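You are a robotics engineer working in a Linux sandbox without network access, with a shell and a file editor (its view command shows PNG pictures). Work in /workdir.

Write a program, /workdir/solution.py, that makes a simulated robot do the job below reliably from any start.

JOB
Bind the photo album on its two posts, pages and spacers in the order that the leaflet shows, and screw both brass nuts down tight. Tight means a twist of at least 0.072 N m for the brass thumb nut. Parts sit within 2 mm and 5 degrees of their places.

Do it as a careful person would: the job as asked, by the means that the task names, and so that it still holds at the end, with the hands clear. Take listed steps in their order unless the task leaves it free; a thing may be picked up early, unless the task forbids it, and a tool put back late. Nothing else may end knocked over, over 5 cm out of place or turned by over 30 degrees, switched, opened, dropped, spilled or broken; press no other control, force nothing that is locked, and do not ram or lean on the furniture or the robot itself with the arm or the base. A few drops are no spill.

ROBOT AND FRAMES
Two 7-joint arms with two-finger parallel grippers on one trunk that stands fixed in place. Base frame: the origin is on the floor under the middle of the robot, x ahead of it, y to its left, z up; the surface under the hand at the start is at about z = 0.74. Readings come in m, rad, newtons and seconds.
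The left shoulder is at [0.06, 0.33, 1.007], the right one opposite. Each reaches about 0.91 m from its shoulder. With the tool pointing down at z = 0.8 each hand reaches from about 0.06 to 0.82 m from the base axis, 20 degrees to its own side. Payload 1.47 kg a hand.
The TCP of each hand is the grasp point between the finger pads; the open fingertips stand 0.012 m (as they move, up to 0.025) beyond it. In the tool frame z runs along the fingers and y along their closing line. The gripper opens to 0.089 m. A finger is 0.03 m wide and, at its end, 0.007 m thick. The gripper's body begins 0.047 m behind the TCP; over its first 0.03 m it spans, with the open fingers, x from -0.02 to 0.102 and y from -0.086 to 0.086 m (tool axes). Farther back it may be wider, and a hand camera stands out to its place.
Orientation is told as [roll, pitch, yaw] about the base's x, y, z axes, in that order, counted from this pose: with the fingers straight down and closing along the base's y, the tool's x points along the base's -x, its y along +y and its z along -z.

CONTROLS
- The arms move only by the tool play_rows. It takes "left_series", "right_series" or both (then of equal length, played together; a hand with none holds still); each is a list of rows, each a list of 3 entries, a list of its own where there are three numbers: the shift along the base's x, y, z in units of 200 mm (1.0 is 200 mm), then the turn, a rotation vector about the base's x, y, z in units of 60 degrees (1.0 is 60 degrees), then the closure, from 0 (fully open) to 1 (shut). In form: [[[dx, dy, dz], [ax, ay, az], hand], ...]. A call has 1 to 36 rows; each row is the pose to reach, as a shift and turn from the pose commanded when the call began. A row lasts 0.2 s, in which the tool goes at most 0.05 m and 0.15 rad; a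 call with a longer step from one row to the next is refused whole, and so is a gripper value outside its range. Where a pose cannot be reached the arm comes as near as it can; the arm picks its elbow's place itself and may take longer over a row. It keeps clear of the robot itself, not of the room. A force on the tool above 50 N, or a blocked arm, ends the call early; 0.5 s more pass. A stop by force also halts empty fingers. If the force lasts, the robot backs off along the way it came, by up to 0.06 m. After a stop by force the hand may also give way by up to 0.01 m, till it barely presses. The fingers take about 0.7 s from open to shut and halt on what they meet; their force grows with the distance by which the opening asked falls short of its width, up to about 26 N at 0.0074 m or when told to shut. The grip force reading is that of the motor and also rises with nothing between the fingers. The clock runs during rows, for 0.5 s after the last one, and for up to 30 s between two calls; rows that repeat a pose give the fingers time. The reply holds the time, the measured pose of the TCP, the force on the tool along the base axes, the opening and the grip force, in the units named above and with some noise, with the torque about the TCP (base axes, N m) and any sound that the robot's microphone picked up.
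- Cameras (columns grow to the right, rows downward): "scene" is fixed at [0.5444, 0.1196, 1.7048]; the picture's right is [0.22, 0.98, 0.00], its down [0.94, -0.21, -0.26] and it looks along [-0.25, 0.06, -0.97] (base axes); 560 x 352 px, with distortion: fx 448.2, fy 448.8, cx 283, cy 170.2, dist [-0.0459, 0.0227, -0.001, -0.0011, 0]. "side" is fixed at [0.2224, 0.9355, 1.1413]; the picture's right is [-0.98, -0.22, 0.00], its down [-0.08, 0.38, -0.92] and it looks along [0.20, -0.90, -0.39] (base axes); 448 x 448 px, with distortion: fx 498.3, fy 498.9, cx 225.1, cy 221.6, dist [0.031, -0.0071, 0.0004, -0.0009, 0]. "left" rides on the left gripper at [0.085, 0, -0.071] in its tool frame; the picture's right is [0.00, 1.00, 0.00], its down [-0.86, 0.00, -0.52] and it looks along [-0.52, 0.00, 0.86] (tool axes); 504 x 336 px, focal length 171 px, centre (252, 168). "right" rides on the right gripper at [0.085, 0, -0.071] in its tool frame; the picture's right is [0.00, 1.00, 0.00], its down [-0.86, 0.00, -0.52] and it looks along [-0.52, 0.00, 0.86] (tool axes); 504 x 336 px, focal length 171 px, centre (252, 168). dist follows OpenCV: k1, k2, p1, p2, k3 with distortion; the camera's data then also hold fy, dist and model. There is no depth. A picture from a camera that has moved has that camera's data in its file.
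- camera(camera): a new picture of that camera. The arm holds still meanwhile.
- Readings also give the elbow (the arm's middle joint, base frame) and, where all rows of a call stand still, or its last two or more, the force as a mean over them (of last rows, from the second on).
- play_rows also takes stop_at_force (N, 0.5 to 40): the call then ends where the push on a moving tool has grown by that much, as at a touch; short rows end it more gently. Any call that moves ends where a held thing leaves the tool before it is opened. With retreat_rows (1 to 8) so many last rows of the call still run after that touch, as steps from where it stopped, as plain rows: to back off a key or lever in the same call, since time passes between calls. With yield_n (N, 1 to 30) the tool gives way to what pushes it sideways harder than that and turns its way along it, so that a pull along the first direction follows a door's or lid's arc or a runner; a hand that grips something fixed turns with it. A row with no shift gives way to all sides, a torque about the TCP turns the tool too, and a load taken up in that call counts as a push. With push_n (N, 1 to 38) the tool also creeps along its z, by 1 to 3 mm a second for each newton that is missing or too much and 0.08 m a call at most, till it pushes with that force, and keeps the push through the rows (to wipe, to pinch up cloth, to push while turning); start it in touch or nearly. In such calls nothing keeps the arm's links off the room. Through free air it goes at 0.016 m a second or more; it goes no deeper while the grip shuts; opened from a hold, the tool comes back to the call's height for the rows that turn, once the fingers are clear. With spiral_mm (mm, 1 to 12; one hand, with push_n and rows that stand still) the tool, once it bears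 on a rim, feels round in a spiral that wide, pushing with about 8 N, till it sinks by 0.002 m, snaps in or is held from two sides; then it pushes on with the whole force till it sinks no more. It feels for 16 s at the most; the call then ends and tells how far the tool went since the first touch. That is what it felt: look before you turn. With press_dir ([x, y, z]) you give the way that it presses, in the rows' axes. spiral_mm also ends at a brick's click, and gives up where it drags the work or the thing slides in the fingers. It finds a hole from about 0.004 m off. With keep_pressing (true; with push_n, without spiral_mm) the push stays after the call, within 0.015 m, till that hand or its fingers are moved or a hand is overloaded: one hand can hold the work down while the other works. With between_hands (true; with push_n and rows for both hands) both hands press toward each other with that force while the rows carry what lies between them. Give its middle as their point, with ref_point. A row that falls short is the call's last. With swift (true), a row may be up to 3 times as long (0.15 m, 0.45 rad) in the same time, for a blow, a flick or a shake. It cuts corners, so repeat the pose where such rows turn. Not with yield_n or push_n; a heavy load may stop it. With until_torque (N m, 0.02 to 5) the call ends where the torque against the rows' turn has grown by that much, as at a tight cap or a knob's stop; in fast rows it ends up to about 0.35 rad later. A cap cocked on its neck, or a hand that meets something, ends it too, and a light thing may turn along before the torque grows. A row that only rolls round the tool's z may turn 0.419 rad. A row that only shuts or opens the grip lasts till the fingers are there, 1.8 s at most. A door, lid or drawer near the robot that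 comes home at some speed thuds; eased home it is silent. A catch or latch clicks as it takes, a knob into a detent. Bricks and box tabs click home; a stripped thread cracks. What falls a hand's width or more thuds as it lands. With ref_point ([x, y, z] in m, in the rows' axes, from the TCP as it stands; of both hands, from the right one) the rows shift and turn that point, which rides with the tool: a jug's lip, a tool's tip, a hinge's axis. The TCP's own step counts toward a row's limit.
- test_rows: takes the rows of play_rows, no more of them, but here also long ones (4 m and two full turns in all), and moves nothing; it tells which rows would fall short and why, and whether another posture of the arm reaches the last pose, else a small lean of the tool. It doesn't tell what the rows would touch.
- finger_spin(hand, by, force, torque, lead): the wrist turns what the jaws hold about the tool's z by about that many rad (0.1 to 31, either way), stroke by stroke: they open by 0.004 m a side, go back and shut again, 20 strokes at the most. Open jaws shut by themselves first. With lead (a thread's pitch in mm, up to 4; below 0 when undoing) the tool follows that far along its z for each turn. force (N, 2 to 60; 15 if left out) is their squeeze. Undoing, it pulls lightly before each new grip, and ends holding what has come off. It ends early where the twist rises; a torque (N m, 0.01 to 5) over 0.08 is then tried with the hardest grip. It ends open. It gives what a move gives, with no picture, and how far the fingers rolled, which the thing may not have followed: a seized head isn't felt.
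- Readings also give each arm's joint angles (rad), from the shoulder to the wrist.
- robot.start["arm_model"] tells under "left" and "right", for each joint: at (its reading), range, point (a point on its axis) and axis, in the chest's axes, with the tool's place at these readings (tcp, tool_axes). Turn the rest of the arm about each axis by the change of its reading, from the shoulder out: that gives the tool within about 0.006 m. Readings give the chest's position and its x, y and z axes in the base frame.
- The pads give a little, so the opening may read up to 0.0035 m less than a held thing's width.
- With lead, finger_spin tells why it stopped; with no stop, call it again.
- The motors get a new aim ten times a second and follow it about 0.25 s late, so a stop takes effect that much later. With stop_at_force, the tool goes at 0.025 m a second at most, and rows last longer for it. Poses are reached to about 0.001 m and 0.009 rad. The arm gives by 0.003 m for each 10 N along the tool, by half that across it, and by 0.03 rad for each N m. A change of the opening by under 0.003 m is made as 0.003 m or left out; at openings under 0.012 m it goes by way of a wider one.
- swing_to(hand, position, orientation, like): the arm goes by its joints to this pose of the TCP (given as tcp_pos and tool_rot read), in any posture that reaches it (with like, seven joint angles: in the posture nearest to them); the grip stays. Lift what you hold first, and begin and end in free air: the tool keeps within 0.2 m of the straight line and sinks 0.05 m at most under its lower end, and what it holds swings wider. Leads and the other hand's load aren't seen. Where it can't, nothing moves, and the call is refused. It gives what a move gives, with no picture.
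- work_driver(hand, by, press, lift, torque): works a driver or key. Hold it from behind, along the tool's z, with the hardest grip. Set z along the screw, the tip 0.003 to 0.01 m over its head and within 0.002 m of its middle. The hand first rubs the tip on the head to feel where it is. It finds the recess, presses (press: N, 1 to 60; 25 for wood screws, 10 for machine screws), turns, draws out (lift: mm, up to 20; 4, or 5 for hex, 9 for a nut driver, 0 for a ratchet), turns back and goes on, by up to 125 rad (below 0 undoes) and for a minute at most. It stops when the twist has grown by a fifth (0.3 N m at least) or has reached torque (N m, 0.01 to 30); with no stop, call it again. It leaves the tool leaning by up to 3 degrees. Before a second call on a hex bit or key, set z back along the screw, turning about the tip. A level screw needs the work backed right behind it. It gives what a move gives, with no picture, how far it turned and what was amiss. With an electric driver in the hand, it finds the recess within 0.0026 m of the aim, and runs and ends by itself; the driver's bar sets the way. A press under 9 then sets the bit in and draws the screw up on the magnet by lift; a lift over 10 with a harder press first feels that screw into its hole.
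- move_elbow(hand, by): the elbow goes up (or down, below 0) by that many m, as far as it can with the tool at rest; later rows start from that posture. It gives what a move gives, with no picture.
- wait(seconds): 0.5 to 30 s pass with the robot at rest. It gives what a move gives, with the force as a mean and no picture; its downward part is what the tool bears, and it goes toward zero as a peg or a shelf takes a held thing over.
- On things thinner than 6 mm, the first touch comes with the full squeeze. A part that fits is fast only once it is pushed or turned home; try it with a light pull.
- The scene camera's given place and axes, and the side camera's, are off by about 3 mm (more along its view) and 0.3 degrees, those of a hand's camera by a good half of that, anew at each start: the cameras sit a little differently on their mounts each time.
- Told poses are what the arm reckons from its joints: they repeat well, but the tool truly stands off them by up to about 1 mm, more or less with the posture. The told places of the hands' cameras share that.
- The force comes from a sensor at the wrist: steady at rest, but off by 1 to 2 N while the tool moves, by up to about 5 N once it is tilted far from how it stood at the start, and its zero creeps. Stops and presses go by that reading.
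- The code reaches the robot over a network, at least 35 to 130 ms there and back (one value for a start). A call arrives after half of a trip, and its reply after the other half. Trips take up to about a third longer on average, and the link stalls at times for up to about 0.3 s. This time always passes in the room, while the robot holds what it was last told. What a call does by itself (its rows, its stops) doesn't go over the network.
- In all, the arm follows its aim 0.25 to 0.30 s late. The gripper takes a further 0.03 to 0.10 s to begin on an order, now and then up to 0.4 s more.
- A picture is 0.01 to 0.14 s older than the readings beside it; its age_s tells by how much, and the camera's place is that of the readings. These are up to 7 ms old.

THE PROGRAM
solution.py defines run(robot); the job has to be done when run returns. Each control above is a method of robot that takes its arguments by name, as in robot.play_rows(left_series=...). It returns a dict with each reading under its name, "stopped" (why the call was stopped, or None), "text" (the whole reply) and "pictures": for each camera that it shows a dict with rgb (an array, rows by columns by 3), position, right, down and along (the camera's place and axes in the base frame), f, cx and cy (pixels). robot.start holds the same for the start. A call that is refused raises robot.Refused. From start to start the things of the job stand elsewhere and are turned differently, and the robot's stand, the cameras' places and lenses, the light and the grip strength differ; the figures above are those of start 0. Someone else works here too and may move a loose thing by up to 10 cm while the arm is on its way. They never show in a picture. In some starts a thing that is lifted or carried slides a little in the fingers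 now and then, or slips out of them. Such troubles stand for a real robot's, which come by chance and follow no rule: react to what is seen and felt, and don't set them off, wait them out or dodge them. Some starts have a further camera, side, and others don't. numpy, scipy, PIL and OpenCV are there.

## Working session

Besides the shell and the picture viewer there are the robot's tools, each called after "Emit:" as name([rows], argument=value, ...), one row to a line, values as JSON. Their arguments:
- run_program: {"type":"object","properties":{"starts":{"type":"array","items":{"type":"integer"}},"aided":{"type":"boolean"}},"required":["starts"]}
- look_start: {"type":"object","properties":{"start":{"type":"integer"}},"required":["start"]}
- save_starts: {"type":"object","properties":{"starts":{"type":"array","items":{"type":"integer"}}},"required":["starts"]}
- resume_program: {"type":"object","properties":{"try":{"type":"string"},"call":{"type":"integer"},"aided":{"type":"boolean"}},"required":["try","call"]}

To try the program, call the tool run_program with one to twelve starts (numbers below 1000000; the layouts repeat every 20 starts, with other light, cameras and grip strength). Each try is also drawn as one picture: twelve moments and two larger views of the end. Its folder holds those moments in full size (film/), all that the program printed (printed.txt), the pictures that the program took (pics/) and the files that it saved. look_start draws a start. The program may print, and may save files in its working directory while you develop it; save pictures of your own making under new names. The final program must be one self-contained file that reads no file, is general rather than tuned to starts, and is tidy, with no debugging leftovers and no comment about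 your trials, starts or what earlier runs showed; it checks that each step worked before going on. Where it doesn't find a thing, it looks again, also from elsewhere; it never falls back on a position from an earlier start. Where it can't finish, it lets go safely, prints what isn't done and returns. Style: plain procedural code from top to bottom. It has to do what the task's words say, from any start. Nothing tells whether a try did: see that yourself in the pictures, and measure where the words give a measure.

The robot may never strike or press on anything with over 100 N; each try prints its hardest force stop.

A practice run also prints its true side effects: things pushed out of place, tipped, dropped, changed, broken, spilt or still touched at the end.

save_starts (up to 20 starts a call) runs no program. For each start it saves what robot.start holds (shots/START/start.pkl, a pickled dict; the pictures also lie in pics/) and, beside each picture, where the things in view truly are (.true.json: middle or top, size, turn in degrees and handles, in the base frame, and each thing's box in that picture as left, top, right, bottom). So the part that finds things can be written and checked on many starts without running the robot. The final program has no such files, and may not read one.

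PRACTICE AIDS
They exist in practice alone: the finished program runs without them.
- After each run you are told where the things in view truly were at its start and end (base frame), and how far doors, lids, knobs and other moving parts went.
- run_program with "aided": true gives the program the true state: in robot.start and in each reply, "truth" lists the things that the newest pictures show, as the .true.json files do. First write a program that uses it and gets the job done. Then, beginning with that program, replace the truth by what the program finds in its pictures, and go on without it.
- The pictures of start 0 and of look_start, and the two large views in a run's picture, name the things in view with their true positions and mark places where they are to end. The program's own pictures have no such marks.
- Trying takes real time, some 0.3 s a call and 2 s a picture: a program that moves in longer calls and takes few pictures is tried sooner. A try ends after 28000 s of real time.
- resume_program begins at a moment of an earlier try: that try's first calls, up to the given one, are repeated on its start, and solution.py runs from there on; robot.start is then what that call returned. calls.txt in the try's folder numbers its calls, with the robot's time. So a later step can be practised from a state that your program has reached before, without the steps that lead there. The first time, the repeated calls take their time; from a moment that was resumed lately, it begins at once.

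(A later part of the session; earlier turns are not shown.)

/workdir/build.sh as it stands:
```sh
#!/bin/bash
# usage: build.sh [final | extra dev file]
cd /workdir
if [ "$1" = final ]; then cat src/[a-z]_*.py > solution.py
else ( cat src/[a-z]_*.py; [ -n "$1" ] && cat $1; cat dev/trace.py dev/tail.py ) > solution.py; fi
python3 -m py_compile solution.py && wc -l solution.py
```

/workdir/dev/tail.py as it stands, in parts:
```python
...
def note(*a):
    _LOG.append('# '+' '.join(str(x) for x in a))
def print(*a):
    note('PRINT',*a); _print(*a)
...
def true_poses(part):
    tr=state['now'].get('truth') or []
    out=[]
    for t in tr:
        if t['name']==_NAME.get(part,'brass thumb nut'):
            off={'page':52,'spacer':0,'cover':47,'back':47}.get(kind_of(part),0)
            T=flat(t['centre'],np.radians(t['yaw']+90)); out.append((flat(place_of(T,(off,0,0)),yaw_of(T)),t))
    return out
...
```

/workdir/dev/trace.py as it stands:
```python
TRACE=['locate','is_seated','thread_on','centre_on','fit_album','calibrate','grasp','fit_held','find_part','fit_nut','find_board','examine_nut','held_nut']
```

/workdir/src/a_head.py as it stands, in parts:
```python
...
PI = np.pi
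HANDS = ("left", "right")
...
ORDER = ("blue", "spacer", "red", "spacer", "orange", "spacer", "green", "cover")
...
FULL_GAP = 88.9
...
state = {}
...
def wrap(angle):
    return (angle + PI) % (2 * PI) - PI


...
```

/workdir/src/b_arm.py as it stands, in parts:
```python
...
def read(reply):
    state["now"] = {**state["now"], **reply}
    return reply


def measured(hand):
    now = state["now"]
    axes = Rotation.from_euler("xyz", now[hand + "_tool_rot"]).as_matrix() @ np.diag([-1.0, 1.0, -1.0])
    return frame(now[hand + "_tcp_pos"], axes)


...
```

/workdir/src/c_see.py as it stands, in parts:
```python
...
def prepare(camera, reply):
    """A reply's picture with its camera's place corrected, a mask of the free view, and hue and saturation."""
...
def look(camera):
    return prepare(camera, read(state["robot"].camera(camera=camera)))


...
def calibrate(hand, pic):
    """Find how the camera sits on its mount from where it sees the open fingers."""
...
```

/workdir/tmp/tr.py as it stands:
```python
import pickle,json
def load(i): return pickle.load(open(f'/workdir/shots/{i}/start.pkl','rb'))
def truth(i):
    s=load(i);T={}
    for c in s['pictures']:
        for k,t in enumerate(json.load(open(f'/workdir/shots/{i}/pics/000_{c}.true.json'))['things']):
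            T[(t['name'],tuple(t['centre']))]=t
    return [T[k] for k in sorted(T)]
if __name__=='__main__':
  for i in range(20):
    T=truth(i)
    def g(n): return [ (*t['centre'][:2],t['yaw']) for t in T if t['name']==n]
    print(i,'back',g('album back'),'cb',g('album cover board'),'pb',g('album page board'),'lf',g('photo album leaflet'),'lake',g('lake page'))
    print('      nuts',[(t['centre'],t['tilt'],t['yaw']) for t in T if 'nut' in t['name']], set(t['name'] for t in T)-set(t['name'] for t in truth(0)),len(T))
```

```bash
cd /workdir && cat runs/013_start4/log.txt | cut -c1-330; ls runs; python3 tmp/tr.py
```

```text
# ['stopped', 'text', 'clock', 'left_tcp_pos', 'left_tool_rot', 'left_ft_force', 'left_wrist_torque', 'left_width', 'left_grasp_force', 'left_joint angles', 'left_elbow', 'right_tcp_pos', 'right_tool_rot', 'right_ft_force', 'right_wrist_torque', 'right_width', 'right_grasp_force', 'right_joint angles', 'right_elbow', "right join
['stopped', 'text', 'taken', 'truth', 'pictures']taken
1 t301.6 camera look {'camera': 'scene'} PIC0
2 t304.4 play_rows move<travel  R p[429.6, -71.2, 825.2] r[-0.003, 0.0, -3.142] F[-0.9, 0.0, 0.3] T[0.0, -0.13, -0.01] w88.4 g0.2 j3=-0.41 j7=0.53 E[-0.4, -1.2, 0.2]
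3 t305.4 play_rows move<travel  R p[430.2, -71.0, 810.3] r[-0.002, -0.002, -3.142] F[-0.5, 0.2, 0.3] T[-0.02, -0.07, -0.01] w88.4 g0.0 j3=-0.47 j7=0.49 E[0.2, -1.0, 0.3]
4 t305.4 camera look {'camera': 'right'} PIC1
5 t306.7 play_rows move<grasp  R p[475.1, -70.5, 810.2] r[-0.002, -0.002, -3.14] F[-0.7, -0.2, 0.2] T[0.03, -0.1, -0.01] w27.3 g0.0 j3=-0.45 j7=0.40 E[0.1, -0.5, 0.1]
6 t308.6 play_rows move<grasp  R p[474.6, -70.1, 787.7] r[-0.002, 0.0, -3.142] F[-0.6, 0.2, 0.2] T[-0.02, -0.09, 0.0] w27.3 g0.0 j3=-0.43 j7=0.38 E[-0.4, -0.1, -0.5]
7 t310.6 play_rows move<lower<grasp {'stop_at_force': 3.0} R p[474.2, -69.7, 775.9] r[-0.002, 0.0, -3.142] F[-0.2, 0.0, 0.2] T[0.01, -0.03, -0.01] w27.3 g0.0 j3=-0.41 j7=0.36 E[-0.7, 0.3, -0.3]
8 t312.0 play_rows set_gap<grasp  R p[474.2, -69.7, 775.9] r[-0.002, 0.0, -3.142] F[-0.2, 0.2, 0.2] T[-0.03, -0.03, -0.01] w18.5 g0.0 j3=-0.41 j7=0.36 E[-0.4, 0.2, -0.2]
9 t313.3 play_rows set_gap<grasp  R p[474.1, -69.7, 775.9] r[-0.002, 0.0, -3.14] F[-0.2, 0.0, 0.4] T[0.01, -0.03, -0.01] w6.8 g0.1 j3=-0.41 j7=0.36 E[-0.5, 0.2, -0.2]
# grasp ['right'] FAILED the fingers missed what they were to take
10 t314.7 play_rows move<rise<travel  R p[474.4, -69.7, 825.5] r[-0.002, 0.0, -3.14] F[-0.3, 0.3, 0.2] T[-0.04, -0.05, -0.01] w6.8 g0.1 j3=-0.45 j7=0.42 E[-0.2, 0.2, 0.5]
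11 t316.4 play_rows move<travel  R p[430.0, -69.5, 849.9] r[0.0, -0.002, -3.141] F[-0.1, 0.1, 0.2] T[-0.01, -0.01, -0.01] w88.9 g0.1 j3=-0.46 j7=0.55 E[0.0, 0.5, -0.1]
12 t316.4 camera look {'camera': 'right'} PIC2
13 t317.6 play_rows move<travel  R p[390.5, -120.5, 824.9] r[0.0, -0.002, -3.141] F[-0.4, 0.3, 0.1] T[-0.03, -0.05, -0.01] w88.9 g0.1 j3=-0.48 j7=0.57 E[-0.5, -0.5, -0.1]
14 t318.6 play_rows move<travel  R p[391.2, -119.9, 810.1] r[0.002, -0.002, -3.141] F[-0.3, 0.3, 0.4] T[-0.03, -0.05, 0.0] w88.9 g0.0 j3=-0.47 j7=0.54 E[0.2, 0.1, 0.1]
15 t318.6 camera look {'camera': 'right'} PIC3
16 t319.8 play_rows move<grasp  R p[436.1, -119.5, 809.8] r[0.002, -0.003, -3.141] F[-0.5, -0.1, 0.4] T[0.01, -0.07, -0.01] w27.5 g0.1 j3=-0.47 j7=0.42 E[0.1, 0.5, -0.2]
17 t321.0 play_rows move<grasp  R p[436.3, -120.5, 788.1] r[0.002, 0.003, -3.142] F[-0.8, 0.3, 0.3] T[-0.03, -0.12, -0.01] w27.5 g0.0 j3=-0.51 j7=0.37 E[0.3, -0.5, -0.1]
18 t323.0 play_rows move<lower<grasp {'stop_at_force': 3.0} R p[436.4, -120.4, 776.4] r[0.002, 0.004, 3.142] F[-0.2, 0.3, 0.0] T[-0.03, -0.03, -0.01] w27.5 g0.1 j3=-0.49 j7=0.34 E[0.3, -0.2, 0.2]
19 t324.4 play_rows set_gap<grasp  R p[436.4, -120.4, 776.3] r[0.002, 0.004, 3.142] F[-0.3, 0.3, 0.3] T[-0.04, -0.05, -0.01] w17.6 g0.0 j3=-0.49 j7=0.34 E[0.2, -0.1, 0.0]
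20 t325.7 play_rows set_gap<grasp  R p[436.4, -120.4, 776.4] r[0.002, 0.004, 3.142] F[-0.4, 0.2, 0.2] T[-0.03, -0.05, -0.01] w14.7 g22.2 j3=-0.49 j7=0.34 E[0.2, -0.1, 0.1]
# grasp ['right'] -> None
21 t325.7 camera look {'camera': 'right'} PIC4
22 t327.4 play_rows move<rise<carry  R p[436.3, -120.6, 815.3] r[0.002, 0.004, 3.142] F[-0.4, 0.1, 0.1] T[-0.01, -0.06, -0.01] w14.7 g22.4 j3=-0.53 j7=0.42 E[0.1, -0.3, 0.0]
23 t330.1 play_rows move<carry  R p[501.0, 106.1, 814.7] r[-0.005, 0.004, 3.14] F[-0.3, 0.0, -0.1] T[0.0, -0.04, -0.01] w14.7 g22.8 j3=-0.36 j7=0.61 E[0.2, -0.1, -0.6]
24 t330.1 camera look {'camera': 'right'} PIC5
25 t332.0 play_rows move  R p[540.9, 106.3, 811.2] r[-0.003, 0.002, 3.141] F[-0.4, 0.1, -0.1] T[-0.01, -0.05, 0.0] w14.7 g21.9 j3=-0.34 j7=0.58 E[0.1, 0.1, -0.1]
26 t332.0 camera look {'camera': 'right'} PIC6
27 t334.4 play_rows move<lower {'stop_at_force': 3.0} R p[540.1, 106.2, 804.6] r[-0.002, 0.002, 3.141] F[0.0, 0.6, 0.9] T[-0.06, -0.06, -0.01] w14.7 g22.3 j3=-0.34 j7=0.58 STOP:stopped in row 9 (right hand): the force on the tool changed by as much as was asked; the commanded pose now lies on the row's line, as far along as the 
28 t334.4 camera look {'camera': 'right'} PIC7
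# PRINT touch True 3.6567020722394483
29 t381.5 finger_spin  {'by': 12.0, 'force': 15, 'lead': 0.8, 'torque': 0.05} R p[540.0, 106.2, 803.0] r[-0.007, -0.012, -2.586] F[-0.3, 0.3, 0.6] T[-0.04, -0.04, 0.0] w23.5 g0.1 j3=0.07 j7=0.20
      > fingers rolled: 12.008
      > strokes: 6
# PRINT None [0.54, 0.1062, 0.803] 0.0235
30 t381.5 camera look {'camera': 'right'} PIC8
# PRINT [{'name': 'brass thumb nut', 'centre': [0.403, -0.121, 0.747], 'size': [0.015, 0.015, 0.013], 'yaw': -81.0, 'tilt': 87, 'foot_top_z': [0.737, 0.757]}, {'name': 'brass thumb nut', 'centre': [0.539, 0.105, 0.782], 'size': [0.015, 0.015, 0.013], 'yaw': -129.0, 'tilt': 0, 'foot_top_z': [0.775, 0.788]}] -125.0
31 t420.2 finger_spin  {'by': 12.0, 'force': 15, 'lead': 0.8, 'torque': 0.05} R p[539.7, 104.6, 801.6] r[0.013, 0.003, 1.119] F[-0.4, 0.3, 0.3] T[-0.05, -0.05, 0.0] w22.4 g0.0 j3=-0.34 j7=2.59
      > fingers rolled: 12.008
      > strokes: 5
# PRINT None [0.5397, 0.1046, 0.8016] 0.0224
32 t420.2 camera look {'camera': 'right'} PIC9
# PRINT [{'name': 'brass thumb nut', 'centre': [0.403, -0.121, 0.747], 'size': [0.015, 0.015, 0.013], 'yaw': -81.0, 'tilt': 87, 'foot_top_z': [0.737, 0.757]}, {'name': 'brass thumb nut', 'centre': [0.54, 0.105, 0.78], 'size': [0.015, 0.015, 0.013], 'yaw': -94.0, 'tilt': 0, 'foot_top_z': [0.773, 0.786]}] -127.0
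33 t467.1 finger_spin  {'by': 12.0, 'force': 15, 'lead': 0.8, 'torque': 0.05} R p[539.4, 103.7, 800.4] r[0.012, -0.007, 1.674] F[-0.3, 0.3, 0.7] T[-0.04, -0.03, 0.0] w22.4 g0.1 j3=-0.21 j7=2.09
      > fingers rolled: 12.008
      > strokes: 5
# PRINT None [0.5394, 0.1037, 0.8004] 0.0224
34 t467.1 camera look {'camera': 'right'} PIC10
# PRINT [{'name': 'brass thumb nut', 'centre': [0.403, -0.121, 0.747], 'size': [0.015, 0.015, 0.013], 'yaw': -81.0, 'tilt': 87, 'foot_top_z': [0.737, 0.757]}, {'name': 'brass thumb nut', 'centre': [0.54, 0.105, 0.778], 'size': [0.015, 0.015, 0.013], 'yaw': -60.0, 'tilt': 0, 'foot_top_z': [0.772, 0.785]}] -129.0
35 t490.8 finger_spin  {'by': 12.0, 'force': 15, 'lead': 0.8, 'torque': 0.05} R p[538.3, 105.1, 800.5] r[0.003, -0.013, -3.041] F[-0.3, 0.6, 0.8] T[-0.09, -0.04, -0.01] w22.9 g0.0 j3=0.09 j7=0.67 STOP:the twist at the wrist rose to the torque asked for
      > fingers rolled: 2.443
      > strokes: 3
# PRINT the twist at the wrist rose to the torque asked for [0.5383, 0.1051, 0.8005] 0.0229
36 t490.8 camera look {'camera': 'right'} PIC11
# PRINT [{'name': 'brass thumb nut', 'centre': [0.403, -0.121, 0.747], 'size': [0.015, 0.015, 0.013], 'yaw': -81.0, 'tilt': 87, 'foot_top_z': [0.737, 0.757]}, {'name': 'brass thumb nut', 'centre': [0.539, 0.105, 0.778], 'size': [0.015, 0.015, 0.013], 'yaw': 153.0, 'tilt': 0, 'foot_top_z': [0.772, 0.785]}] -128.0
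37 t501.5 finger_spin  {'by': 12.0, 'force': 15, 'lead': 0.8, 'torque': 0.05} R p[538.4, 105.0, 800.6] r[0.003, -0.014, -3.07] F[-0.3, 0.1, 0.5] T[0.0, -0.04, 0.0] w23.5 g0.1 j3=0.09 j7=0.70 STOP:the twist at the wrist rose to the torque asked for
      > fingers rolled: 0.017
      > strokes: 2
# PRINT the twist at the wrist rose to the torque asked for [0.5384, 0.105, 0.8006] 0.0235
38 t501.5 camera look {'camera': 'right'} PIC12
# PRINT [{'name': 'brass thumb nut', 'centre': [0.403, -0.121, 0.747], 'size': [0.015, 0.015, 0.013], 'yaw': -81.0, 'tilt': 87, 'foot_top_z': [0.737, 0.757]}, {'name': 'brass thumb nut', 'centre': [0.538, 0.105, 0.778], 'size': [0.015, 0.015, 0.013], 'yaw': 156.0, 'tilt': 0, 'foot_top_z': [0.772, 0.785]}] -125.0
002_start4
003_start4
004_start2
004_start4
005_start0
006_start4
007_start4
008_start4
009_start2
009_start4
010_start4
011_start1
011_start4
012_start4
013_start4
0 back [(0.398, 0.178, 65.0)] cb [(0.39, -0.035, -90.0)] pb [(0.39, 0.385, -90.0)] lf [(0.675, 0.189, -97.0)] lake [(0.453, 0.33, -90.0)]
      nuts [([0.304, -0.053, 0.754], 0, -146.0), ([0.484, 0.099, 0.746], 0, -150.0)] set() 15
1 back [(0.465, 0.07, 167.0)] cb [(0.446, -0.137, -90.0)] pb [(0.44, 0.285, -90.0)] lf [(0.744, 0.009, -99.0)] lake [(0.503, 0.23, -90.0)]
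      nuts [([0.337, -0.159, 0.754], 0, 176.0), ([0.372, -0.239, 0.754], 0, 34.0)] set() 15
2 back [(0.516, 0.128, 28.0)] cb [(0.49, -0.085, -90.0)] pb [(0.49, 0.335, -90.0)] lf [(0.817, 0.067, -106.0)] lake [(0.553, 0.28, -90.0)]
      nuts [([0.328, -0.087, 0.746], 180, 35.0), ([0.621, 0.036, 0.754], 0, -89.0)] set() 15
3 back [(0.415, 0.168, -61.0)] cb [(0.407, -0.036, -88.0)] pb [(0.39, 0.385, -90.0)] lf [(0.713, 0.217, -87.0)] lake [(0.453, 0.33, -90.0)]
      nuts [([0.299, -0.132, 0.754], 0, -87.0), ([0.346, -0.123, 0.754], 0, 176.0)] set() 15
4 back [(0.567, 0.129, -54.0)] cb [(0.554, -0.086, -91.0)] pb [(0.54, 0.335, -90.0)] lf [(0.855, 0.218, -103.0)] lake [(0.603, 0.28, -90.0)]
      nuts [([0.403, -0.121, 0.747], 87, -81.0), ([0.475, -0.07, 0.754], 0, -179.0)] set() 15
5 back [(0.45, 0.171, 42.0)] cb [(0.446, -0.039, -89.0)] pb [(0.44, 0.385, -90.0)] lf [(0.757, 0.08, -105.0)] lake [(0.503, 0.33, -90.0)]
      nuts [([0.314, 0.024, 0.754], 0, -80.0), ([0.361, -0.16, 0.754], 0, -138.0)] set() 15
6 back [(0.383, 0.179, -123.0)] cb [(0.39, -0.035, -90.0)] pb [(0.39, 0.385, -90.0)] lf [(0.712, 0.139, -81.0)] lake [(0.453, 0.33, -90.0)]
      nuts [([0.308, -0.039, 0.754], 0, -5.0), ([0.339, 0.012, 0.754], 0, 92.0)] set() 15
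7 back [(0.442, 0.12, -83.0)] cb [(0.491, -0.086, -87.0)] pb [(0.49, 0.335, -90.0)] lf [(0.776, 0.136, -89.0)] lake [(0.553, 0.28, -90.0)]
      nuts [([0.432, -0.174, 0.754], 0, -129.0), ([0.536, -0.083, 0.754], 0, 169.0)] set() 15
8 back [(0.535, 0.196, -98.0)] cb [(0.49, -0.035, -90.0)] pb [(0.49, 0.385, -90.0)] lf [(0.784, 0.092, -94.0)] lake [(0.553, 0.33, -90.0)]
      nuts [([0.378, -0.158, 0.754], 0, -140.0), ([0.487, -0.033, 0.754], 0, 131.0)] set() 15
9 back [(0.48, 0.055, 80.0)] cb [(0.44, -0.135, -90.0)] pb [(0.44, 0.285, -90.0)] lf [(0.72, 0.016, -89.0)] lake [(0.503, 0.23, -90.0)]
      nuts [([0.328, -0.095, 0.754], 0, 142.0), ([0.379, -0.282, 0.746], 180, -167.0)] set() 15
10 back [(0.379, 0.067, -118.0)] cb [(0.44, -0.135, -90.0)] pb [(0.463, 0.289, -87.0)] lf [(0.745, 0.147, -97.0)] lake [(0.529, 0.237, -87.0)]
      nuts [([0.305, -0.252, 0.754], 0, -122.0), ([0.563, 0.001, 0.747], 87, 7.0)] set() 15
11 back [(0.548, 0.169, 151.0)] cb [(0.49, -0.035, -90.0)] pb [(0.49, 0.385, -90.0)] lf [] lake [(0.553, 0.33, -90.0)]
      nuts [([0.352, 0.098, 0.746], 0, 16.0), ([0.43, -0.126, 0.754], 0, 15.0)] set() 14
12 back [(0.56, 0.223, 62.0)] cb [(0.538, 0.011, -87.0)] pb [(0.54, 0.435, -90.0)] lf [(0.819, 0.135, -87.0)] lake [(0.603, 0.38, -90.0)]
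      nuts [([0.463, 0.021, 0.754], 0, 135.0), ([0.576, -0.107, 0.754], 0, 64.0)] set() 15
13 back [(0.413, 0.068, -91.0)] cb [(0.49, -0.135, -90.0)] pb [(0.49, 0.285, -90.0)] lf [] lake [(0.553, 0.23, -90.0)]
      nuts [([0.353, -0.032, 0.754], 0, -152.0), ([0.36, -0.166, 0.754], 0, -66.0)] set() 14
14 back [(0.423, 0.039, 114.0)] cb [(0.44, -0.185, -90.0)] pb [(0.44, 0.235, -90.0)] lf [(0.767, 0.028, -106.0)] lake [(0.503, 0.18, -90.0)]
      nuts [([0.29, -0.208, 0.746], 0, -121.0), ([0.293, -0.297, 0.746], 0, 26.0)] set() 15
15 back [(0.367, 0.122, 105.0)] cb [(0.44, -0.085, -90.0)] pb [(0.44, 0.335, -90.0)] lf [(0.778, 0.158, -89.0)] lake [(0.503, 0.28, -90.0)]
      nuts [([0.326, -0.029, 0.754], 0, -95.0), ([0.461, -0.192, 0.754], 0, 126.0)] set() 15
16 back [(0.475, 0.123, -98.0)] cb [(0.49, -0.085, -90.0)] pb [(0.49, 0.335, -90.0)] lf [(0.776, 0.051, -86.0)] lake [(0.553, 0.28, -90.0)]
      nuts [([0.327, -0.137, 0.746], 180, 146.0), ([0.405, -0.168, 0.754], 0, 60.0)] set() 15
17 back [(0.341, 0.025, 18.0)] cb [(0.39, -0.185, -90.0)] pb [(0.39, 0.235, -90.0)] lf [(0.716, -0.04, -90.0)] lake [(0.453, 0.18, -90.0)]
      nuts [([0.42, -0.32, 0.746], 0, 138.0), ([0.426, -0.175, 0.754], 0, -164.0)] set() 15
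18 back [(0.418, 0.17, 56.0)] cb [(0.499, -0.04, -92.0)] pb [(0.49, 0.385, -90.0)] lf [] lake [(0.553, 0.33, -90.0)]
      nuts [([0.364, 0.086, 0.754], 0, 27.0), ([0.438, 0.043, 0.754], 0, -11.0)] set() 14
19 back [(0.438, 0.122, -19.0)] cb [(0.39, -0.085, -90.0)] pb [(0.39, 0.335, -90.0)] lf [(0.672, 0.159, -87.0)] lake [(0.453, 0.28, -90.0)]
      nuts [([0.292, -0.232, 0.746], 180, 34.0), ([0.349, -0.151, 0.754], 0, 134.0)] set() 15
```

```bash
cd /workdir && ls runs/013_start4; tail -42 runs/013_start4/calls.txt | cut -c1-150; cat runs/013_start4/printed.txt | tail -20 | cut -c1-300
```

```text
calls.txt
film
film.png
log.txt
pics
pics.pkl
printed.txt
solution.py
209 296.8 s camera
210 298.1 s play_rows
211 298.2 s camera
212 301.6 s play_rows
213 301.6 s camera
214 304.4 s play_rows
215 305.4 s play_rows
216 305.5 s camera
217 306.7 s play_rows
218 308.6 s play_rows
219 310.6 s play_rows
220 312.0 s play_rows
221 313.3 s play_rows
222 314.7 s play_rows
223 316.4 s play_rows
224 316.4 s camera
225 317.6 s play_rows
226 318.6 s play_rows
227 318.7 s camera
228 319.8 s play_rows
229 321.0 s play_rows
230 323.0 s play_rows
231 324.4 s play_rows
232 325.7 s play_rows
233 325.8 s camera
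234 327.4 s play_rows
235 330.1 s play_rows
236 330.2 s camera
237 332.0 s play_rows
238 332.0 s camera
239 334.4 s play_rows
240 334.4 s camera
241 381.5 s finger_spin
242 381.6 s camera
243 420.2 s finger_spin
244 420.3 s camera
245 467.1 s finger_spin
246 467.2 s camera
247 490.8 s finger_spin
248 490.9 s camera
249 501.5 s finger_spin
250 501.5 s camera
touch True 3.6567020722394483
None [0.54, 0.1062, 0.803] 0.0235
[{'name': 'brass thumb nut', 'centre': [0.403, -0.121, 0.747], 'size': [0.015, 0.015, 0.013], 'yaw': -81.0, 'tilt': 87, 'foot_top_z': [0.737, 0.757]}, {'name': 'brass thumb nut', 'centre': [0.539, 0.105, 0.782], 'size': [0.015, 0.015, 0.013], 'yaw': -129.0, 'tilt': 0, 'foot_top_z': [0.775, 0.788]}] 
None [0.5397, 0.1046, 0.8016] 0.0224
[{'name': 'brass thumb nut', 'centre': [0.403, -0.121, 0.747], 'size': [0.015, 0.015, 0.013], 'yaw': -81.0, 'tilt': 87, 'foot_top_z': [0.737, 0.757]}, {'name': 'brass thumb nut', 'centre': [0.54, 0.105, 0.78], 'size': [0.015, 0.015, 0.013], 'yaw': -94.0, 'tilt': 0, 'foot_top_z': [0.773, 0.786]}] -12
None [0.5394, 0.1037, 0.8004] 0.0224
[{'name': 'brass thumb nut', 'centre': [0.403, -0.121, 0.747], 'size': [0.015, 0.015, 0.013], 'yaw': -81.0, 'tilt': 87, 'foot_top_z': [0.737, 0.757]}, {'name': 'brass thumb nut', 'centre': [0.54, 0.105, 0.778], 'size': [0.015, 0.015, 0.013], 'yaw': -60.0, 'tilt': 0, 'foot_top_z': [0.772, 0.785]}] -1
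the twist at the wrist rose to the torque asked for [0.5383, 0.1051, 0.8005] 0.0229
[{'name': 'brass thumb nut', 'centre': [0.403, -0.121, 0.747], 'size': [0.015, 0.015, 0.013], 'yaw': -81.0, 'tilt': 87, 'foot_top_z': [0.737, 0.757]}, {'name': 'brass thumb nut', 'centre': [0.539, 0.105, 0.778], 'size': [0.015, 0.015, 0.013], 'yaw': 153.0, 'tilt': 0, 'foot_top_z': [0.772, 0.785]}] -
the twist at the wrist rose to the torque asked for [0.5384, 0.105, 0.8006] 0.0235
[{'name': 'brass thumb nut', 'centre': [0.403, -0.121, 0.747], 'size': [0.015, 0.015, 0.013], 'yaw': -81.0, 'tilt': 87, 'foot_top_z': [0.737, 0.757]}, {'name': 'brass thumb nut', 'centre': [0.538, 0.105, 0.778], 'size': [0.015, 0.015, 0.013], 'yaw': 156.0, 'tilt': 0, 'foot_top_z': [0.772, 0.785]}] -
clock 502 cpu 1 pics 13
```

```bash
cd /workdir && cat > dev/ehead.py <<'E'

def start_up(robot):
    start=robot.start
    state.update(robot=robot, now=start, model=start["arm_model"], mount={}, balance={}, stack=[], lost={}, taken=[], gap={h:FULL_GAP for h in HANDS})
    state["aim"]={h:measured(h) for h in HANDS}
    for h in HANDS: calibrate(h, prepare(h,start))

def resume_up(robot):
    start=robot.start
    state.update(robot=robot, now=dict(start), mount={}, balance={}, stack=list(ORDER), lost={}, taken=[], gap={h:FULL_GAP for h in HANDS})
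    state['model']=start.get('arm_model')
    state["aim"]={h:measured(h) for h in HANDS}
E
cat > dev/e3b.py <<'E'
def roll(h,by,step,**o):
    n=int(abs(by)/step)+1
    rows=[[[0,0,0],[0,0,-by*(k+1)/n/(PI/3)],float(np.clip(1-state['gap'][h]/FULL_GAP,0,1))] for k in range(n)]
    return read(state['robot'].play_rows(**{h+'_series':rows},**o))
def tell():
    look('right'); print([(t[1]['centre'],t[1]['yaw']) for t in true_poses('nut') if t[1]['tilt']<10],true_poses('back')[0][1]['yaw'])
def run(robot):
    resume_up(robot)
    h='right'
    state['gap'][h]=7
    for k in range(10):
        j=state['now'][h+'_joint angles'][6]
        r=roll(h,2.6-j,0.3,push_n=12,until_torque=0.08)
        tell()
        if r['stopped']: break
        state['gap'][h]=24; roll(h,0,1); 
        roll(h,-5.2,0.4)
        state['gap'][h]=7; roll(h,0,1)
    for tq in (0.03,0.03,0.03,0.05,0.05):
        r=roll(h,0.6,0.02,push_n=20,until_torque=tq); tell()
        read(robot.wait(seconds=0.5))
E
cat dev/ehead.py dev/e3b.py > dev/e3.py; ./build.sh dev/e3.py
```

```text
937 solution.py
```

Emit:
resume_program(try="runs/013_start4", call=239, aided=true)

```text
start 4: the program ran to its end; ended at 356 s after 22 calls; force stops 0; side effects: al cover is still touched; al nut1 is still touched; picture: runs/014_start4/film.png
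truly, at the start (base frame, m): album back middle [0.567, 0.129, 0.76], turned -54.0 degrees; lake page middle [0.603, 0.28, 0.759], turned -90.0 degrees; spacer strip middle [0.644, -0.026, 0.757], turned -91.0 degrees; poppies page middle [0.467, 0.39, 0.759], turned -90.0 degrees; spacer strip middle [0.589, -0.026, 0.757], turned -91.0 degrees; sunset page middle [0.603, 0.39, 0.759], turned -90.0 degrees; spacer strip middle [0.534, -0.025, 0.757], turned -91.0 degrees; daisies page middle [0.467, 0.28, 0.759], turned -90.0 degrees; album cover middle [0.598, -0.141, 0.756], turned -91.0 degrees; brass thumb nut middle [0.403, -0.121, 0.747], turned -81.0 degrees; brass thumb nut middle [0.475, -0.07, 0.754], turned -179.0 degrees; album cover board middle [0.554, -0.086, 0.748], turned -91.0 degrees; album page board middle [0.54, 0.335, 0.748], turned -90.0 degrees; cardboard base middle [0.55, -0.3, 0.745], turned 95.0 degrees; photo album leaflet middle [0.855, 0.218, 0.873], turned -103.0 degrees
truly, at the end (base frame, m): album back middle [0.5, 0.129, 0.76], turned -91.0 degrees; lake page middle [0.496, 0.129, 0.749], turned -91.0 degrees; spacer strip middle [0.547, 0.128, 0.76], turned -91.0 degrees; poppies page middle [0.496, 0.129, 0.754], turned -91.0 degrees; spacer strip middle [0.547, 0.129, 0.75], turned -91.0 degrees; sunset page middle [0.495, 0.13, 0.76], turned -91.0 degrees; spacer strip middle [0.548, 0.128, 0.755], turned -91.0 degrees; daisies page middle [0.495, 0.129, 0.765], turned -90.0 degrees; album cover middle [0.5, 0.13, 0.768], turned -91.0 degrees; brass thumb nut middle [0.403, -0.121, 0.747], turned -81.0 degrees; brass thumb nut middle [0.547, 0.111, 0.782], turned -21.0 degrees; album cover board middle [0.554, -0.086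, 0.748], turned -91.0 degrees; album page board middle [0.54, 0.335, 0.748], turned -90.0 degrees; photo album leaflet middle [0.855, 0.218, 0.873], turned -103.0 degrees; cardboard base middle [0.55, -0.3, 0.745], turned 95.0 degrees
[([0.542, 0.109, 0.783], 86.0)] -90.0
[([0.543, 0.107, 0.782], -13.0)] -91.0
[([0.544, 0.108, 0.782], -15.0)] -91.0
[([0.544, 0.108, 0.782], -16.0)] -91.0
[([0.544, 0.109, 0.782], -17.0)] -91.0
[([0.546, 0.11, 0.782], -18.0)] -91.0
[([0.547, 0.11, 0.782], -21.0)] -91.0
clock 356 cpu 0 pics 7
```

```bash
cd /workdir && cat runs/014_start4/log.txt | cut -c1-420
```

```text
1 t336.4 play_rows roll {'push_n': 12, 'until_torque': 0.08} R p[541.5, 107.2, 803.4] r[-0.005, -0.005, 1.118] F[-3.7, -1.7, 10.4] T[0.01, -0.04, 0.0] w14.7 g21.2 j3=-0.66 j7=2.46 E[1.2, 1.0, -1.1]
['stopped', 'text', 'taken', 'truth', 'pictures']taken
2 t336.4 camera look<tell {'camera': 'right'} PIC0
# PRINT [([0.542, 0.109, 0.783], 86.0)] -90.0
3 t338.0 play_rows roll  R p[541.5, 107.0, 803.4] r[-0.005, -0.005, 1.117] F[-0.3, 0.1, 0.4] T[-0.01, -0.05, -0.01] w23.5 g0.0 j3=-0.66 j7=2.46 E[1.2, 0.8, -1.1]
4 t341.4 play_rows roll  R p[540.6, 106.4, 795.8] r[0.002, -0.005, 0.039] F[-0.6, 0.2, 1.0] T[0.04, 0.01, 0.0] w23.5 g0.1 j3=0.32 j7=-2.29 E[0.3, 0.2, -8.7]
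5 t342.3 play_rows roll  R p[540.8, 106.2, 795.9] r[0.002, -0.005, 0.036] F[-0.3, 0.2, 0.2] T[0.0, -0.05, 0.0] w14.7 g22.0 j3=0.32 j7=-2.29 E[0.5, 0.0, -8.6]
6 t345.1 play_rows roll {'push_n': 12, 'until_torque': 0.08} R p[542.9, 107.8, 795.5] r[0.0, 0.0, -1.656] F[-0.6, -0.3, 1.3] T[-0.07, 0.0, -0.01] w14.7 g21.5 j3=0.02 j7=-0.74 STOP:stopped in row 7 (right hand): the torque grew by the amount asked; the commanded pose is now the measured one
7 t345.1 camera look<tell {'camera': 'right'} PIC1
# PRINT [([0.543, 0.107, 0.782], -13.0)] -91.0
8 t346.2 play_rows roll {'push_n': 20, 'until_torque': 0.03} R p[543.3, 108.2, 795.5] r[-0.002, 0.0, -1.679] F[-1.0, -0.4, 1.9] T[-0.06, -0.02, -0.01] w14.7 g21.6 j3=0.02 j7=-0.72 STOP:stopped in row 3 (right hand): the torque grew by the amount asked; the commanded pose is now the measured one
9 t346.2 camera look<tell {'camera': 'right'} PIC2
# PRINT [([0.544, 0.108, 0.782], -15.0)] -91.0
10 t347.4 wait  {'seconds': 0.5}
11 t348.4 play_rows roll {'push_n': 20, 'until_torque': 0.03} R p[543.6, 108.7, 795.6] r[-0.002, 0.0, -1.695] F[-0.4, 0.1, 1.1] T[-0.03, -0.04, -0.01] w14.7 g21.6 j3=0.02 j7=-0.70 STOP:stopped in row 3 (right hand): the torque grew by the amount asked; the commanded pose is now the measured one
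12 t348.4 camera look<tell {'camera': 'right'} PIC3
# PRINT [([0.544, 0.108, 0.782], -16.0)] -91.0
13 t349.5 wait  {'seconds': 0.5}
14 t350.5 play_rows roll {'push_n': 20, 'until_torque': 0.03} R p[544.2, 109.1, 795.7] r[-0.003, -0.002, -1.71] F[-0.8, -0.5, 1.7] T[-0.03, -0.01, -0.01] w14.7 g21.3 j3=0.02 j7=-0.69 STOP:stopped in row 3 (right hand): the torque grew by the amount asked; the commanded pose is now the measured one
15 t350.5 camera look<tell {'camera': 'right'} PIC4
# PRINT [([0.544, 0.109, 0.782], -17.0)] -91.0
16 t351.7 wait  {'seconds': 0.5}
17 t352.8 play_rows roll {'push_n': 20, 'until_torque': 0.05} R p[545.3, 109.9, 795.7] r[-0.003, 0.0, -1.738] F[-1.0, -0.3, 1.7] T[-0.08, 0.0, 0.0] w14.7 g21.5 j3=0.02 j7=-0.66 STOP:stopped in row 3 (right hand): the torque grew by the amount asked; the commanded pose is now the measured one
18 t352.8 camera look<tell {'camera': 'right'} PIC5
# PRINT [([0.546, 0.11, 0.782], -18.0)] -91.0
19 t353.9 wait  {'seconds': 0.5}
20 t355.3 play_rows roll {'push_n': 20, 'until_torque': 0.05} R p[546.6, 111.0, 795.6] r[-0.004, 0.0, -1.78] F[-1.0, -0.3, 1.2] T[-0.07, -0.02, -0.01] w14.7 g22.4 j3=0.01 j7=-0.62 STOP:stopped in row 3 (right hand): the torque grew by the amount asked; the commanded pose is now the measured one
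21 t355.3 camera look<tell {'camera': 'right'} PIC6
# PRINT [([0.547, 0.11, 0.782], -21.0)] -91.0
22 t356.4 wait  {'seconds': 0.5}
```

```bash
cd /workdir && cat > dev/e3b.py <<'E'
def rows(h,L,**o):
    c=float(np.clip(1-state['gap'][h]/FULL_GAP,0,1))
    return read(state['robot'].play_rows(**{h+'_series':[[[d[0]/200,d[1]/200,d[2]/200],[0,0,-a/(PI/3)],c] for d,a in L]},**o))
def roll(h,by,step,press=0,lead=0,**o):
    n=int(abs(by)/step)+1
    L=[((0,0,-press),0)]*(2 if press else 0)+[((0,0,-press-lead*by*(k+1)/n/2/PI),by*(k+1)/n) for k in range(n)]
    if press: L+=[((0,0,-lead*by/2/PI),by)]
    return rows(h,L,**o)
def tell():
    look('right'); print([(t[1]['centre'],t[1]['yaw']) for t in true_poses('nut') if t[1]['tilt']<10],true_poses('back')[0][1]['yaw'])
def run(robot):
    resume_up(robot)
    h='right'
    state['gap'][h]=7
    for k in range(10):
        j=state['now'][h+'_joint angles'][6]
        r=roll(h,2.6-j,0.3,press=3,lead=0.8,until_torque=0.06)
        tell()
        if r['stopped']: break
        state['gap'][h]=24; roll(h,0,1); 
        roll(h,-5.2,0.4)
        state['gap'][h]=7; roll(h,0,1)
    for tq in (0.08,0.1,0.12,0.15):
        r=roll(h,0.6,0.02,press=4.5,until_torque=tq); tell()
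        read(robot.wait(seconds=0.5))
E
cat dev/ehead.py dev/e3b.py > dev/e3.py; ./build.sh dev/e3.py
```

```text
941 solution.py
```

Emit:
resume_program(try="runs/013_start4", call=239, aided=true)

```text
start 4: the program ran to its end; ended at 440 s after 49 calls; force stops 0; side effects: al nut1 is still touched; picture: runs/015_start4/film.png
truly, at the start (base frame, m): album back middle [0.567, 0.129, 0.76], turned -54.0 degrees; lake page middle [0.603, 0.28, 0.759], turned -90.0 degrees; spacer strip middle [0.644, -0.026, 0.757], turned -91.0 degrees; poppies page middle [0.467, 0.39, 0.759], turned -90.0 degrees; spacer strip middle [0.589, -0.026, 0.757], turned -91.0 degrees; sunset page middle [0.603, 0.39, 0.759], turned -90.0 degrees; spacer strip middle [0.534, -0.025, 0.757], turned -91.0 degrees; daisies page middle [0.467, 0.28, 0.759], turned -90.0 degrees; album cover middle [0.598, -0.141, 0.756], turned -91.0 degrees; brass thumb nut middle [0.403, -0.121, 0.747], turned -81.0 degrees; brass thumb nut middle [0.475, -0.07, 0.754], turned -179.0 degrees; album cover board middle [0.554, -0.086, 0.748], turned -91.0 degrees; album page board middle [0.54, 0.335, 0.748], turned -90.0 degrees; cardboard base middle [0.55, -0.3, 0.745], turned 95.0 degrees; photo album leaflet middle [0.855, 0.218, 0.873], turned -103.0 degrees
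truly, at the end (base frame, m): album back middle [0.515, 0.151, 0.76], turned -123.0 degrees; lake page middle [0.511, 0.153, 0.749], turned -123.0 degrees; spacer strip middle [0.555, 0.125, 0.761], turned -123.0 degrees; poppies page middle [0.511, 0.152, 0.754], turned -123.0 degrees; sunset page middle [0.511, 0.154, 0.76], turned -123.0 degrees; spacer strip middle [0.555, 0.124, 0.755], turned -123.0 degrees; daisies page middle [0.511, 0.153, 0.765], turned -123.0 degrees; album cover middle [0.516, 0.151, 0.768], turned -124.0 degrees; brass thumb nut middle [0.403, -0.121, 0.747], turned -81.0 degrees; brass thumb nut middle [0.544, 0.11, 0.778], turned 145.0 degrees; album cover board middle [0.554, -0.086, 0.748], turned -91.0 degrees; album page board middle [0.54, 0.335, 0.748], turned -90.0 degrees; photo album leaflet middle [0.855, 0.218, 0.873], turned -103.0 degrees; cardboard base middle [0.55, -0.3, 0.745], turned 95.0 degrees
[([0.541, 0.109, 0.783], 84.0)] -90.0
[([0.541, 0.107, 0.782], 160.0)] -91.0
[([0.541, 0.107, 0.781], -135.0)] -92.0
[([0.541, 0.106, 0.781], -74.0)] -93.0
[([0.54, 0.106, 0.78], -12.0)] -93.0
[([0.541, 0.107, 0.779], 52.0)] -93.0
[([0.541, 0.107, 0.779], 113.0)] -94.0
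[([0.541, 0.107, 0.778], -163.0)] -94.0
[([0.542, 0.107, 0.778], -165.0)] -95.0
[([0.542, 0.108, 0.778], -173.0)] -97.0
[([0.543, 0.109, 0.778], 168.0)] -106.0
[([0.545, 0.11, 0.778], 145.0)] -123.0
clock 440 cpu 0 pics 12
```

```bash
cd /workdir && cat runs/015_start4/log.txt | grep -v camera | cut -c1-300
```

```text
1 t336.9 play_rows rows<roll {'until_torque': 0.06} R p[540.3, 106.4, 804.1] r[0.002, -0.002, 1.121] F[-0.3, 0.7, 0.7] T[-0.02, -0.05, 0.0] w14.7 g21.2 j3=-0.68 j7=2.44 E[0.0, 0.2, -0.1]
['stopped', 'text', 'taken', 'truth', 'pictures']taken
# PRINT [([0.541, 0.109, 0.783], 84.0)] -90.0
3 t338.0 play_rows rows<roll  R p[540.3, 106.4, 804.1] r[0.002, -0.002, 1.121] F[-0.3, 0.3, 0.5] T[-0.04, -0.04, -0.01] w23.5 g0.0 j3=-0.68 j7=2.44 E[0.0, 0.2, -0.4]
4 t341.6 play_rows rows<roll  R p[540.6, 106.5, 803.6] r[0.002, -0.005, 0.038] F[-0.4, 0.3, 0.1] T[-0.03, -0.05, 0.0] w23.5 g0.0 j3=0.28 j7=-2.31 E[0.3, 0.3, -0.9]
5 t342.6 play_rows rows<roll  R p[540.5, 106.7, 804.6] r[0.002, -0.005, 0.038] F[-0.6, -0.1, 0.1] T[-0.02, -0.06, 0.0] w14.7 g18.8 j3=0.28 j7=-2.31 E[0.2, 0.5, 0.1]
6 t347.1 play_rows rows<roll {'until_torque': 0.06} R p[541.1, 106.6, 803.7] r[0.0, -0.005, 1.408] F[0.6, 0.3, 0.3] T[-0.06, -0.09, -0.01] w14.7 g17.6 j3=-0.62 j7=2.18 E[0.8, 0.4, -0.2]
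# PRINT [([0.541, 0.107, 0.782], 160.0)] -91.0
8 t348.2 play_rows rows<roll  R p[541.1, 106.6, 803.7] r[0.0, -0.005, 1.408] F[-0.3, 0.4, 0.6] T[-0.06, -0.04, 0.0] w24.0 g0.0 j3=-0.62 j7=2.18 E[0.8, 0.4, -0.8]
9 t351.6 play_rows rows<roll  R p[540.4, 106.9, 803.5] r[0.0, -0.007, 0.33] F[-0.7, 0.0, 0.3] T[-0.01, -0.11, -0.01] w24.0 g0.0 j3=0.33 j7=-2.58 E[0.1, 0.7, -1.0]
10 t352.7 play_rows rows<roll  R p[540.9, 106.9, 803.9] r[0.0, -0.007, 0.328] F[0.0, 0.3, 0.8] T[-0.04, -0.04, 0.01] w14.7 g21.7 j3=0.33 j7=-2.58 E[0.6, 0.7, -0.6]
11 t357.5 play_rows rows<roll {'until_torque': 0.06} R p[540.5, 106.6, 803.1] r[-0.004, 0.0, 1.436] F[-0.4, 0.1, 1.1] T[-0.02, -0.14, -0.02] w14.7 g21.6 j3=-0.63 j7=2.16 E[0.2, 0.4, -0.7]
# PRINT [([0.541, 0.107, 0.781], -135.0)] -92.0
13 t358.5 play_rows rows<roll  R p[540.4, 106.5, 803.0] r[-0.004, 0.0, 1.436] F[-0.1, 0.2, 0.0] T[-0.03, -0.01, 0.0] w24.0 g0.0 j3=-0.63 j7=2.16 E[0.1, 0.3, -1.5]
14 t362.0 play_rows rows<roll  R p[540.9, 106.6, 803.1] r[0.0, 0.0, 0.351] F[-0.5, 0.1, 0.5] T[-0.02, -0.06, -0.01] w24.0 g0.1 j3=0.32 j7=-2.61 E[0.6, 0.4, -1.4]
15 t363.0 play_rows rows<roll  R p[540.7, 106.5, 803.1] r[0.0, 0.002, 0.351] F[-0.5, 0.2, 0.3] T[-0.03, -0.05, 0.0] w14.7 g22.5 j3=0.32 j7=-2.61 E[0.4, 0.3, -1.4]
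16 t368.6 play_rows rows<roll {'until_torque': 0.06} R p[540.4, 106.0, 802.1] r[0.0, -0.002, 1.428] F[-0.8, 0.1, 1.6] T[-0.06, -0.07, -0.01] w14.7 g22.6 j3=-0.65 j7=2.15 E[0.1, -0.2, -1.7]
# PRINT [([0.541, 0.106, 0.781], -74.0)] -93.0
18 t369.6 play_rows rows<roll  R p[540.4, 106.0, 801.9] r[0.0, 0.0, 1.428] F[-0.1, 0.2, 0.4] T[-0.03, -0.01, 0.0] w23.5 g0.1 j3=-0.65 j7=2.15 E[0.1, -0.2, -2.6]
19 t373.1 play_rows rows<roll  R p[541.1, 106.7, 802.7] r[0.0, -0.001, 0.344] F[-0.3, 0.0, 0.5] T[0.0, -0.04, 0.0] w23.5 g0.2 j3=0.31 j7=-2.60 E[0.8, 0.5, -1.8]
20 t374.1 play_rows rows<roll  R p[540.9, 106.5, 802.1] r[0.0, -0.003, 0.342] F[0.4, 0.5, 0.7] T[-0.03, -0.06, -0.01] w14.7 g18.8 j3=0.31 j7=-2.60 E[0.6, 0.3, -2.4]
21 t379.3 play_rows rows<roll {'until_torque': 0.06} R p[540.6, 106.1, 801.4] r[-0.004, -0.004, 1.424] F[-0.5, 0.0, 1.1] T[-0.04, -0.07, -0.01] w14.7 g19.0 j3=-0.66 j7=2.15 E[0.3, -0.1, -2.4]
# PRINT [([0.54, 0.106, 0.78], -12.0)] -93.0
23 t380.3 play_rows rows<roll  R p[540.6, 106.1, 801.3] r[-0.004, -0.004, 1.424] F[-0.2, 0.2, 0.3] T[-0.01, -0.01, 0.0] w24.0 g0.0 j3=-0.66 j7=2.15 E[0.3, -0.1, -3.2]
24 t383.7 play_rows rows<roll  R p[540.7, 106.5, 801.9] r[-0.002, -0.003, 0.345] F[-0.4, 0.6, 0.3] T[-0.09, -0.07, 0.0] w24.0 g0.1 j3=0.32 j7=-2.60 E[0.4, 0.3, -2.6]
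25 t384.9 play_rows rows<roll  R p[540.8, 106.2, 801.9] r[-0.002, -0.003, 0.342] F[-0.2, 0.8, 0.4] T[-0.11, -0.04, -0.01] w14.7 g22.3 j3=0.32 j7=-2.60 E[0.5, 0.0, -2.6]
26 t390.0 play_rows rows<roll {'until_torque': 0.06} R p[540.8, 106.6, 801.0] r[-0.004, -0.002, 1.428] F[0.1, 0.9, 0.6] T[-0.04, -0.13, 0.0] w14.7 g21.6 j3=-0.64 j7=2.16 E[0.5, 0.4, -2.8]
# PRINT [([0.541, 0.107, 0.779], 52.0)] -93.0
28 t391.2 play_rows rows<roll  R p[540.7, 106.5, 800.9] r[-0.004, 0.0, 1.428] F[-0.2, 0.5, 0.2] T[-0.07, -0.03, 0.0] w23.5 g0.1 j3=-0.64 j7=2.16 E[0.4, 0.3, -3.6]
29 t394.6 play_rows rows<roll  R p[540.6, 106.0, 800.6] r[-0.001, -0.002, 0.347] F[-0.8, 0.2, -0.1] T[-0.03, -0.1, -0.01] w24.0 g0.0 j3=0.31 j7=-2.61 E[0.3, -0.2, -3.9]
30 t396.2 play_rows rows<roll  R p[540.5, 106.2, 800.9] r[-0.001, -0.002, 0.347] F[-0.4, 0.1, 0.5] T[-0.02, -0.09, 0.01] w14.7 g27.3 j3=0.30 j7=-2.61 E[0.2, 0.0, -3.6]
31 t401.0 play_rows rows<roll {'until_torque': 0.06} R p[540.7, 106.6, 800.4] r[-0.003, -0.002, 1.421] F[-0.1, 0.1, 1.0] T[0.0, -0.09, -0.02] w14.7 g28.1 j3=-0.65 j7=2.16 E[0.4, 0.4, -3.4]
# PRINT [([0.541, 0.107, 0.779], 113.0)] -94.0
33 t402.1 play_rows rows<roll  R p[540.7, 106.6, 800.3] r[-0.003, -0.002, 1.421] F[-0.3, 0.2, 0.3] T[-0.03, -0.05, 0.0] w23.5 g0.2 j3=-0.65 j7=2.16 E[0.4, 0.4, -4.2]
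34 t405.4 play_rows rows<roll  R p[539.9, 106.2, 799.8] r[-0.005, -0.004, 0.344] F[-0.4, 0.0, 0.4] T[0.01, -0.05, -0.01] w23.5 g0.0 j3=0.29 j7=-2.60 E[-0.4, 0.0, -4.7]
35 t406.4 play_rows rows<roll  R p[541.0, 106.3, 800.2] r[-0.005, -0.006, 0.342] F[-0.6, 0.1, 0.4] T[-0.02, -0.04, 0.01] w14.7 g18.1 j3=0.29 j7=-2.60 E[0.7, 0.1, -4.3]
36 t411.2 play_rows rows<roll {'until_torque': 0.06} R p[541.1, 106.4, 798.8] r[-0.005, -0.002, 1.459] F[-0.3, 0.3, 1.2] T[-0.08, -0.04, -0.02] w14.7 g27.4 j3=-0.67 j7=2.11 STOP:stopped in row 21 (right hand): the torque grew by the amount asked; the commanded pose is now the measured one
# PRINT [([0.541, 0.107, 0.778], -163.0)] -94.0
38 t412.9 play_rows rows<roll {'until_torque': 0.08} R p[541.5, 106.8, 798.7] r[-0.005, -0.003, 1.431] F[-0.6, 0.1, 0.8] T[-0.03, -0.11, -0.01] w14.7 g28.2 j3=-0.67 j7=2.14 STOP:stopped in row 5 (right hand): the torque grew by the amount asked; the commanded pose is now the measured one
# PRINT [([0.542, 0.107, 0.778], -165.0)] -95.0
40 t414.0 wait  {'seconds': 0.5}
41 t418.6 play_rows rows<roll {'until_torque': 0.1} R p[542.0, 107.7, 798.5] r[-0.007, -0.007, 1.267] F[-0.4, 0.2, 0.5] T[-0.06, -0.08, 0.0] w14.7 g27.1 j3=-0.69 j7=2.29 STOP:stopped in row 13 (right hand): the torque grew by the amount asked; the commanded pose is now the measured one
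# PRINT [([0.542, 0.108, 0.778], -173.0)] -97.0
43 t419.7 wait  {'seconds': 0.5}
44 t427.8 play_rows rows<roll {'until_torque': 0.12} R p[543.5, 108.6, 798.1] r[-0.011, -0.014, 0.875] F[-0.5, 0.8, 0.3] T[-0.06, -0.05, -0.01] w14.7 g28.2 j3=-0.74 j7=2.67 STOP:stopped in row 24 (right hand): the torque grew by the amount asked; the commanded pose is now the measured one
# PRINT [([0.543, 0.109, 0.778], 168.0)] -106.0
46 t428.9 wait  {'seconds': 0.5}
47 t439.2 play_rows rows<roll {'until_torque': 0.15} R p[545.3, 109.1, 797.4] r[-0.01, -0.016, 0.351] F[0.1, -0.1, 1.2] T[-0.08, -0.09, 0.01] w14.7 g27.7 j3=-1.10 j7=3.07 STOP:stopped in row 31 (right hand): the torque grew by the amount asked; the commanded pose is now the measured one
# PRINT [([0.545, 0.11, 0.778], 145.0)] -123.0
49 t440.4 wait  {'seconds': 0.5}
```

```bash
cd /workdir && tail -18 runs/015_start4/calls.txt && cat > dev/e3b.py <<'E'
def rows(h,L,**o):
    c=float(np.clip(1-state['gap'][h]/FULL_GAP,0,1))
    return read(state['robot'].play_rows(**{h+'_series':[[[d[0]/200,d[1]/200,d[2]/200],[0,0,-a/(PI/3)],c] for d,a in L]},**o))
def tell():
    look('right'); n=[(t[1]['centre'],t[1]['yaw']) for t in true_poses('nut') if t[1]['tilt']<10][0]; b=true_poses('back')[0][1]['yaw']
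    note(n,b,round(np.degrees(wrap(np.radians(n[1]-b)))))
def run(robot):
    resume_up(robot)
    h='right'
    state['gap'][h]=24; rows(h,[((0,0,0),0)]); rows(h,[((0,0,0),-0.4*k) for k in range(1,10)])
    state['gap'][h]=0; rows(h,[((0,0,0),0)]); tell()
    for k in range(4): rows(h,[((0,0,-2),0)]*3)
    for k in range(26):
        rows(h,[((0,0,0),0.06 if k<16 else 0.15)]*4); tell()
E
cat dev/ehead.py dev/e3b.py > dev/e3.py; ./build.sh dev/e3.py
```

```text
271 401.1 s camera
272 402.1 s play_rows
273 405.4 s play_rows
274 406.4 s play_rows
275 411.2 s play_rows
276 411.3 s camera
277 412.9 s play_rows
278 412.9 s camera
279 414.0 s wait
280 418.6 s play_rows
281 418.7 s camera
282 419.7 s wait
283 427.8 s play_rows
284 427.9 s camera
285 428.9 s wait
286 439.2 s play_rows
287 439.3 s camera
288 440.4 s wait
930 solution.py
```

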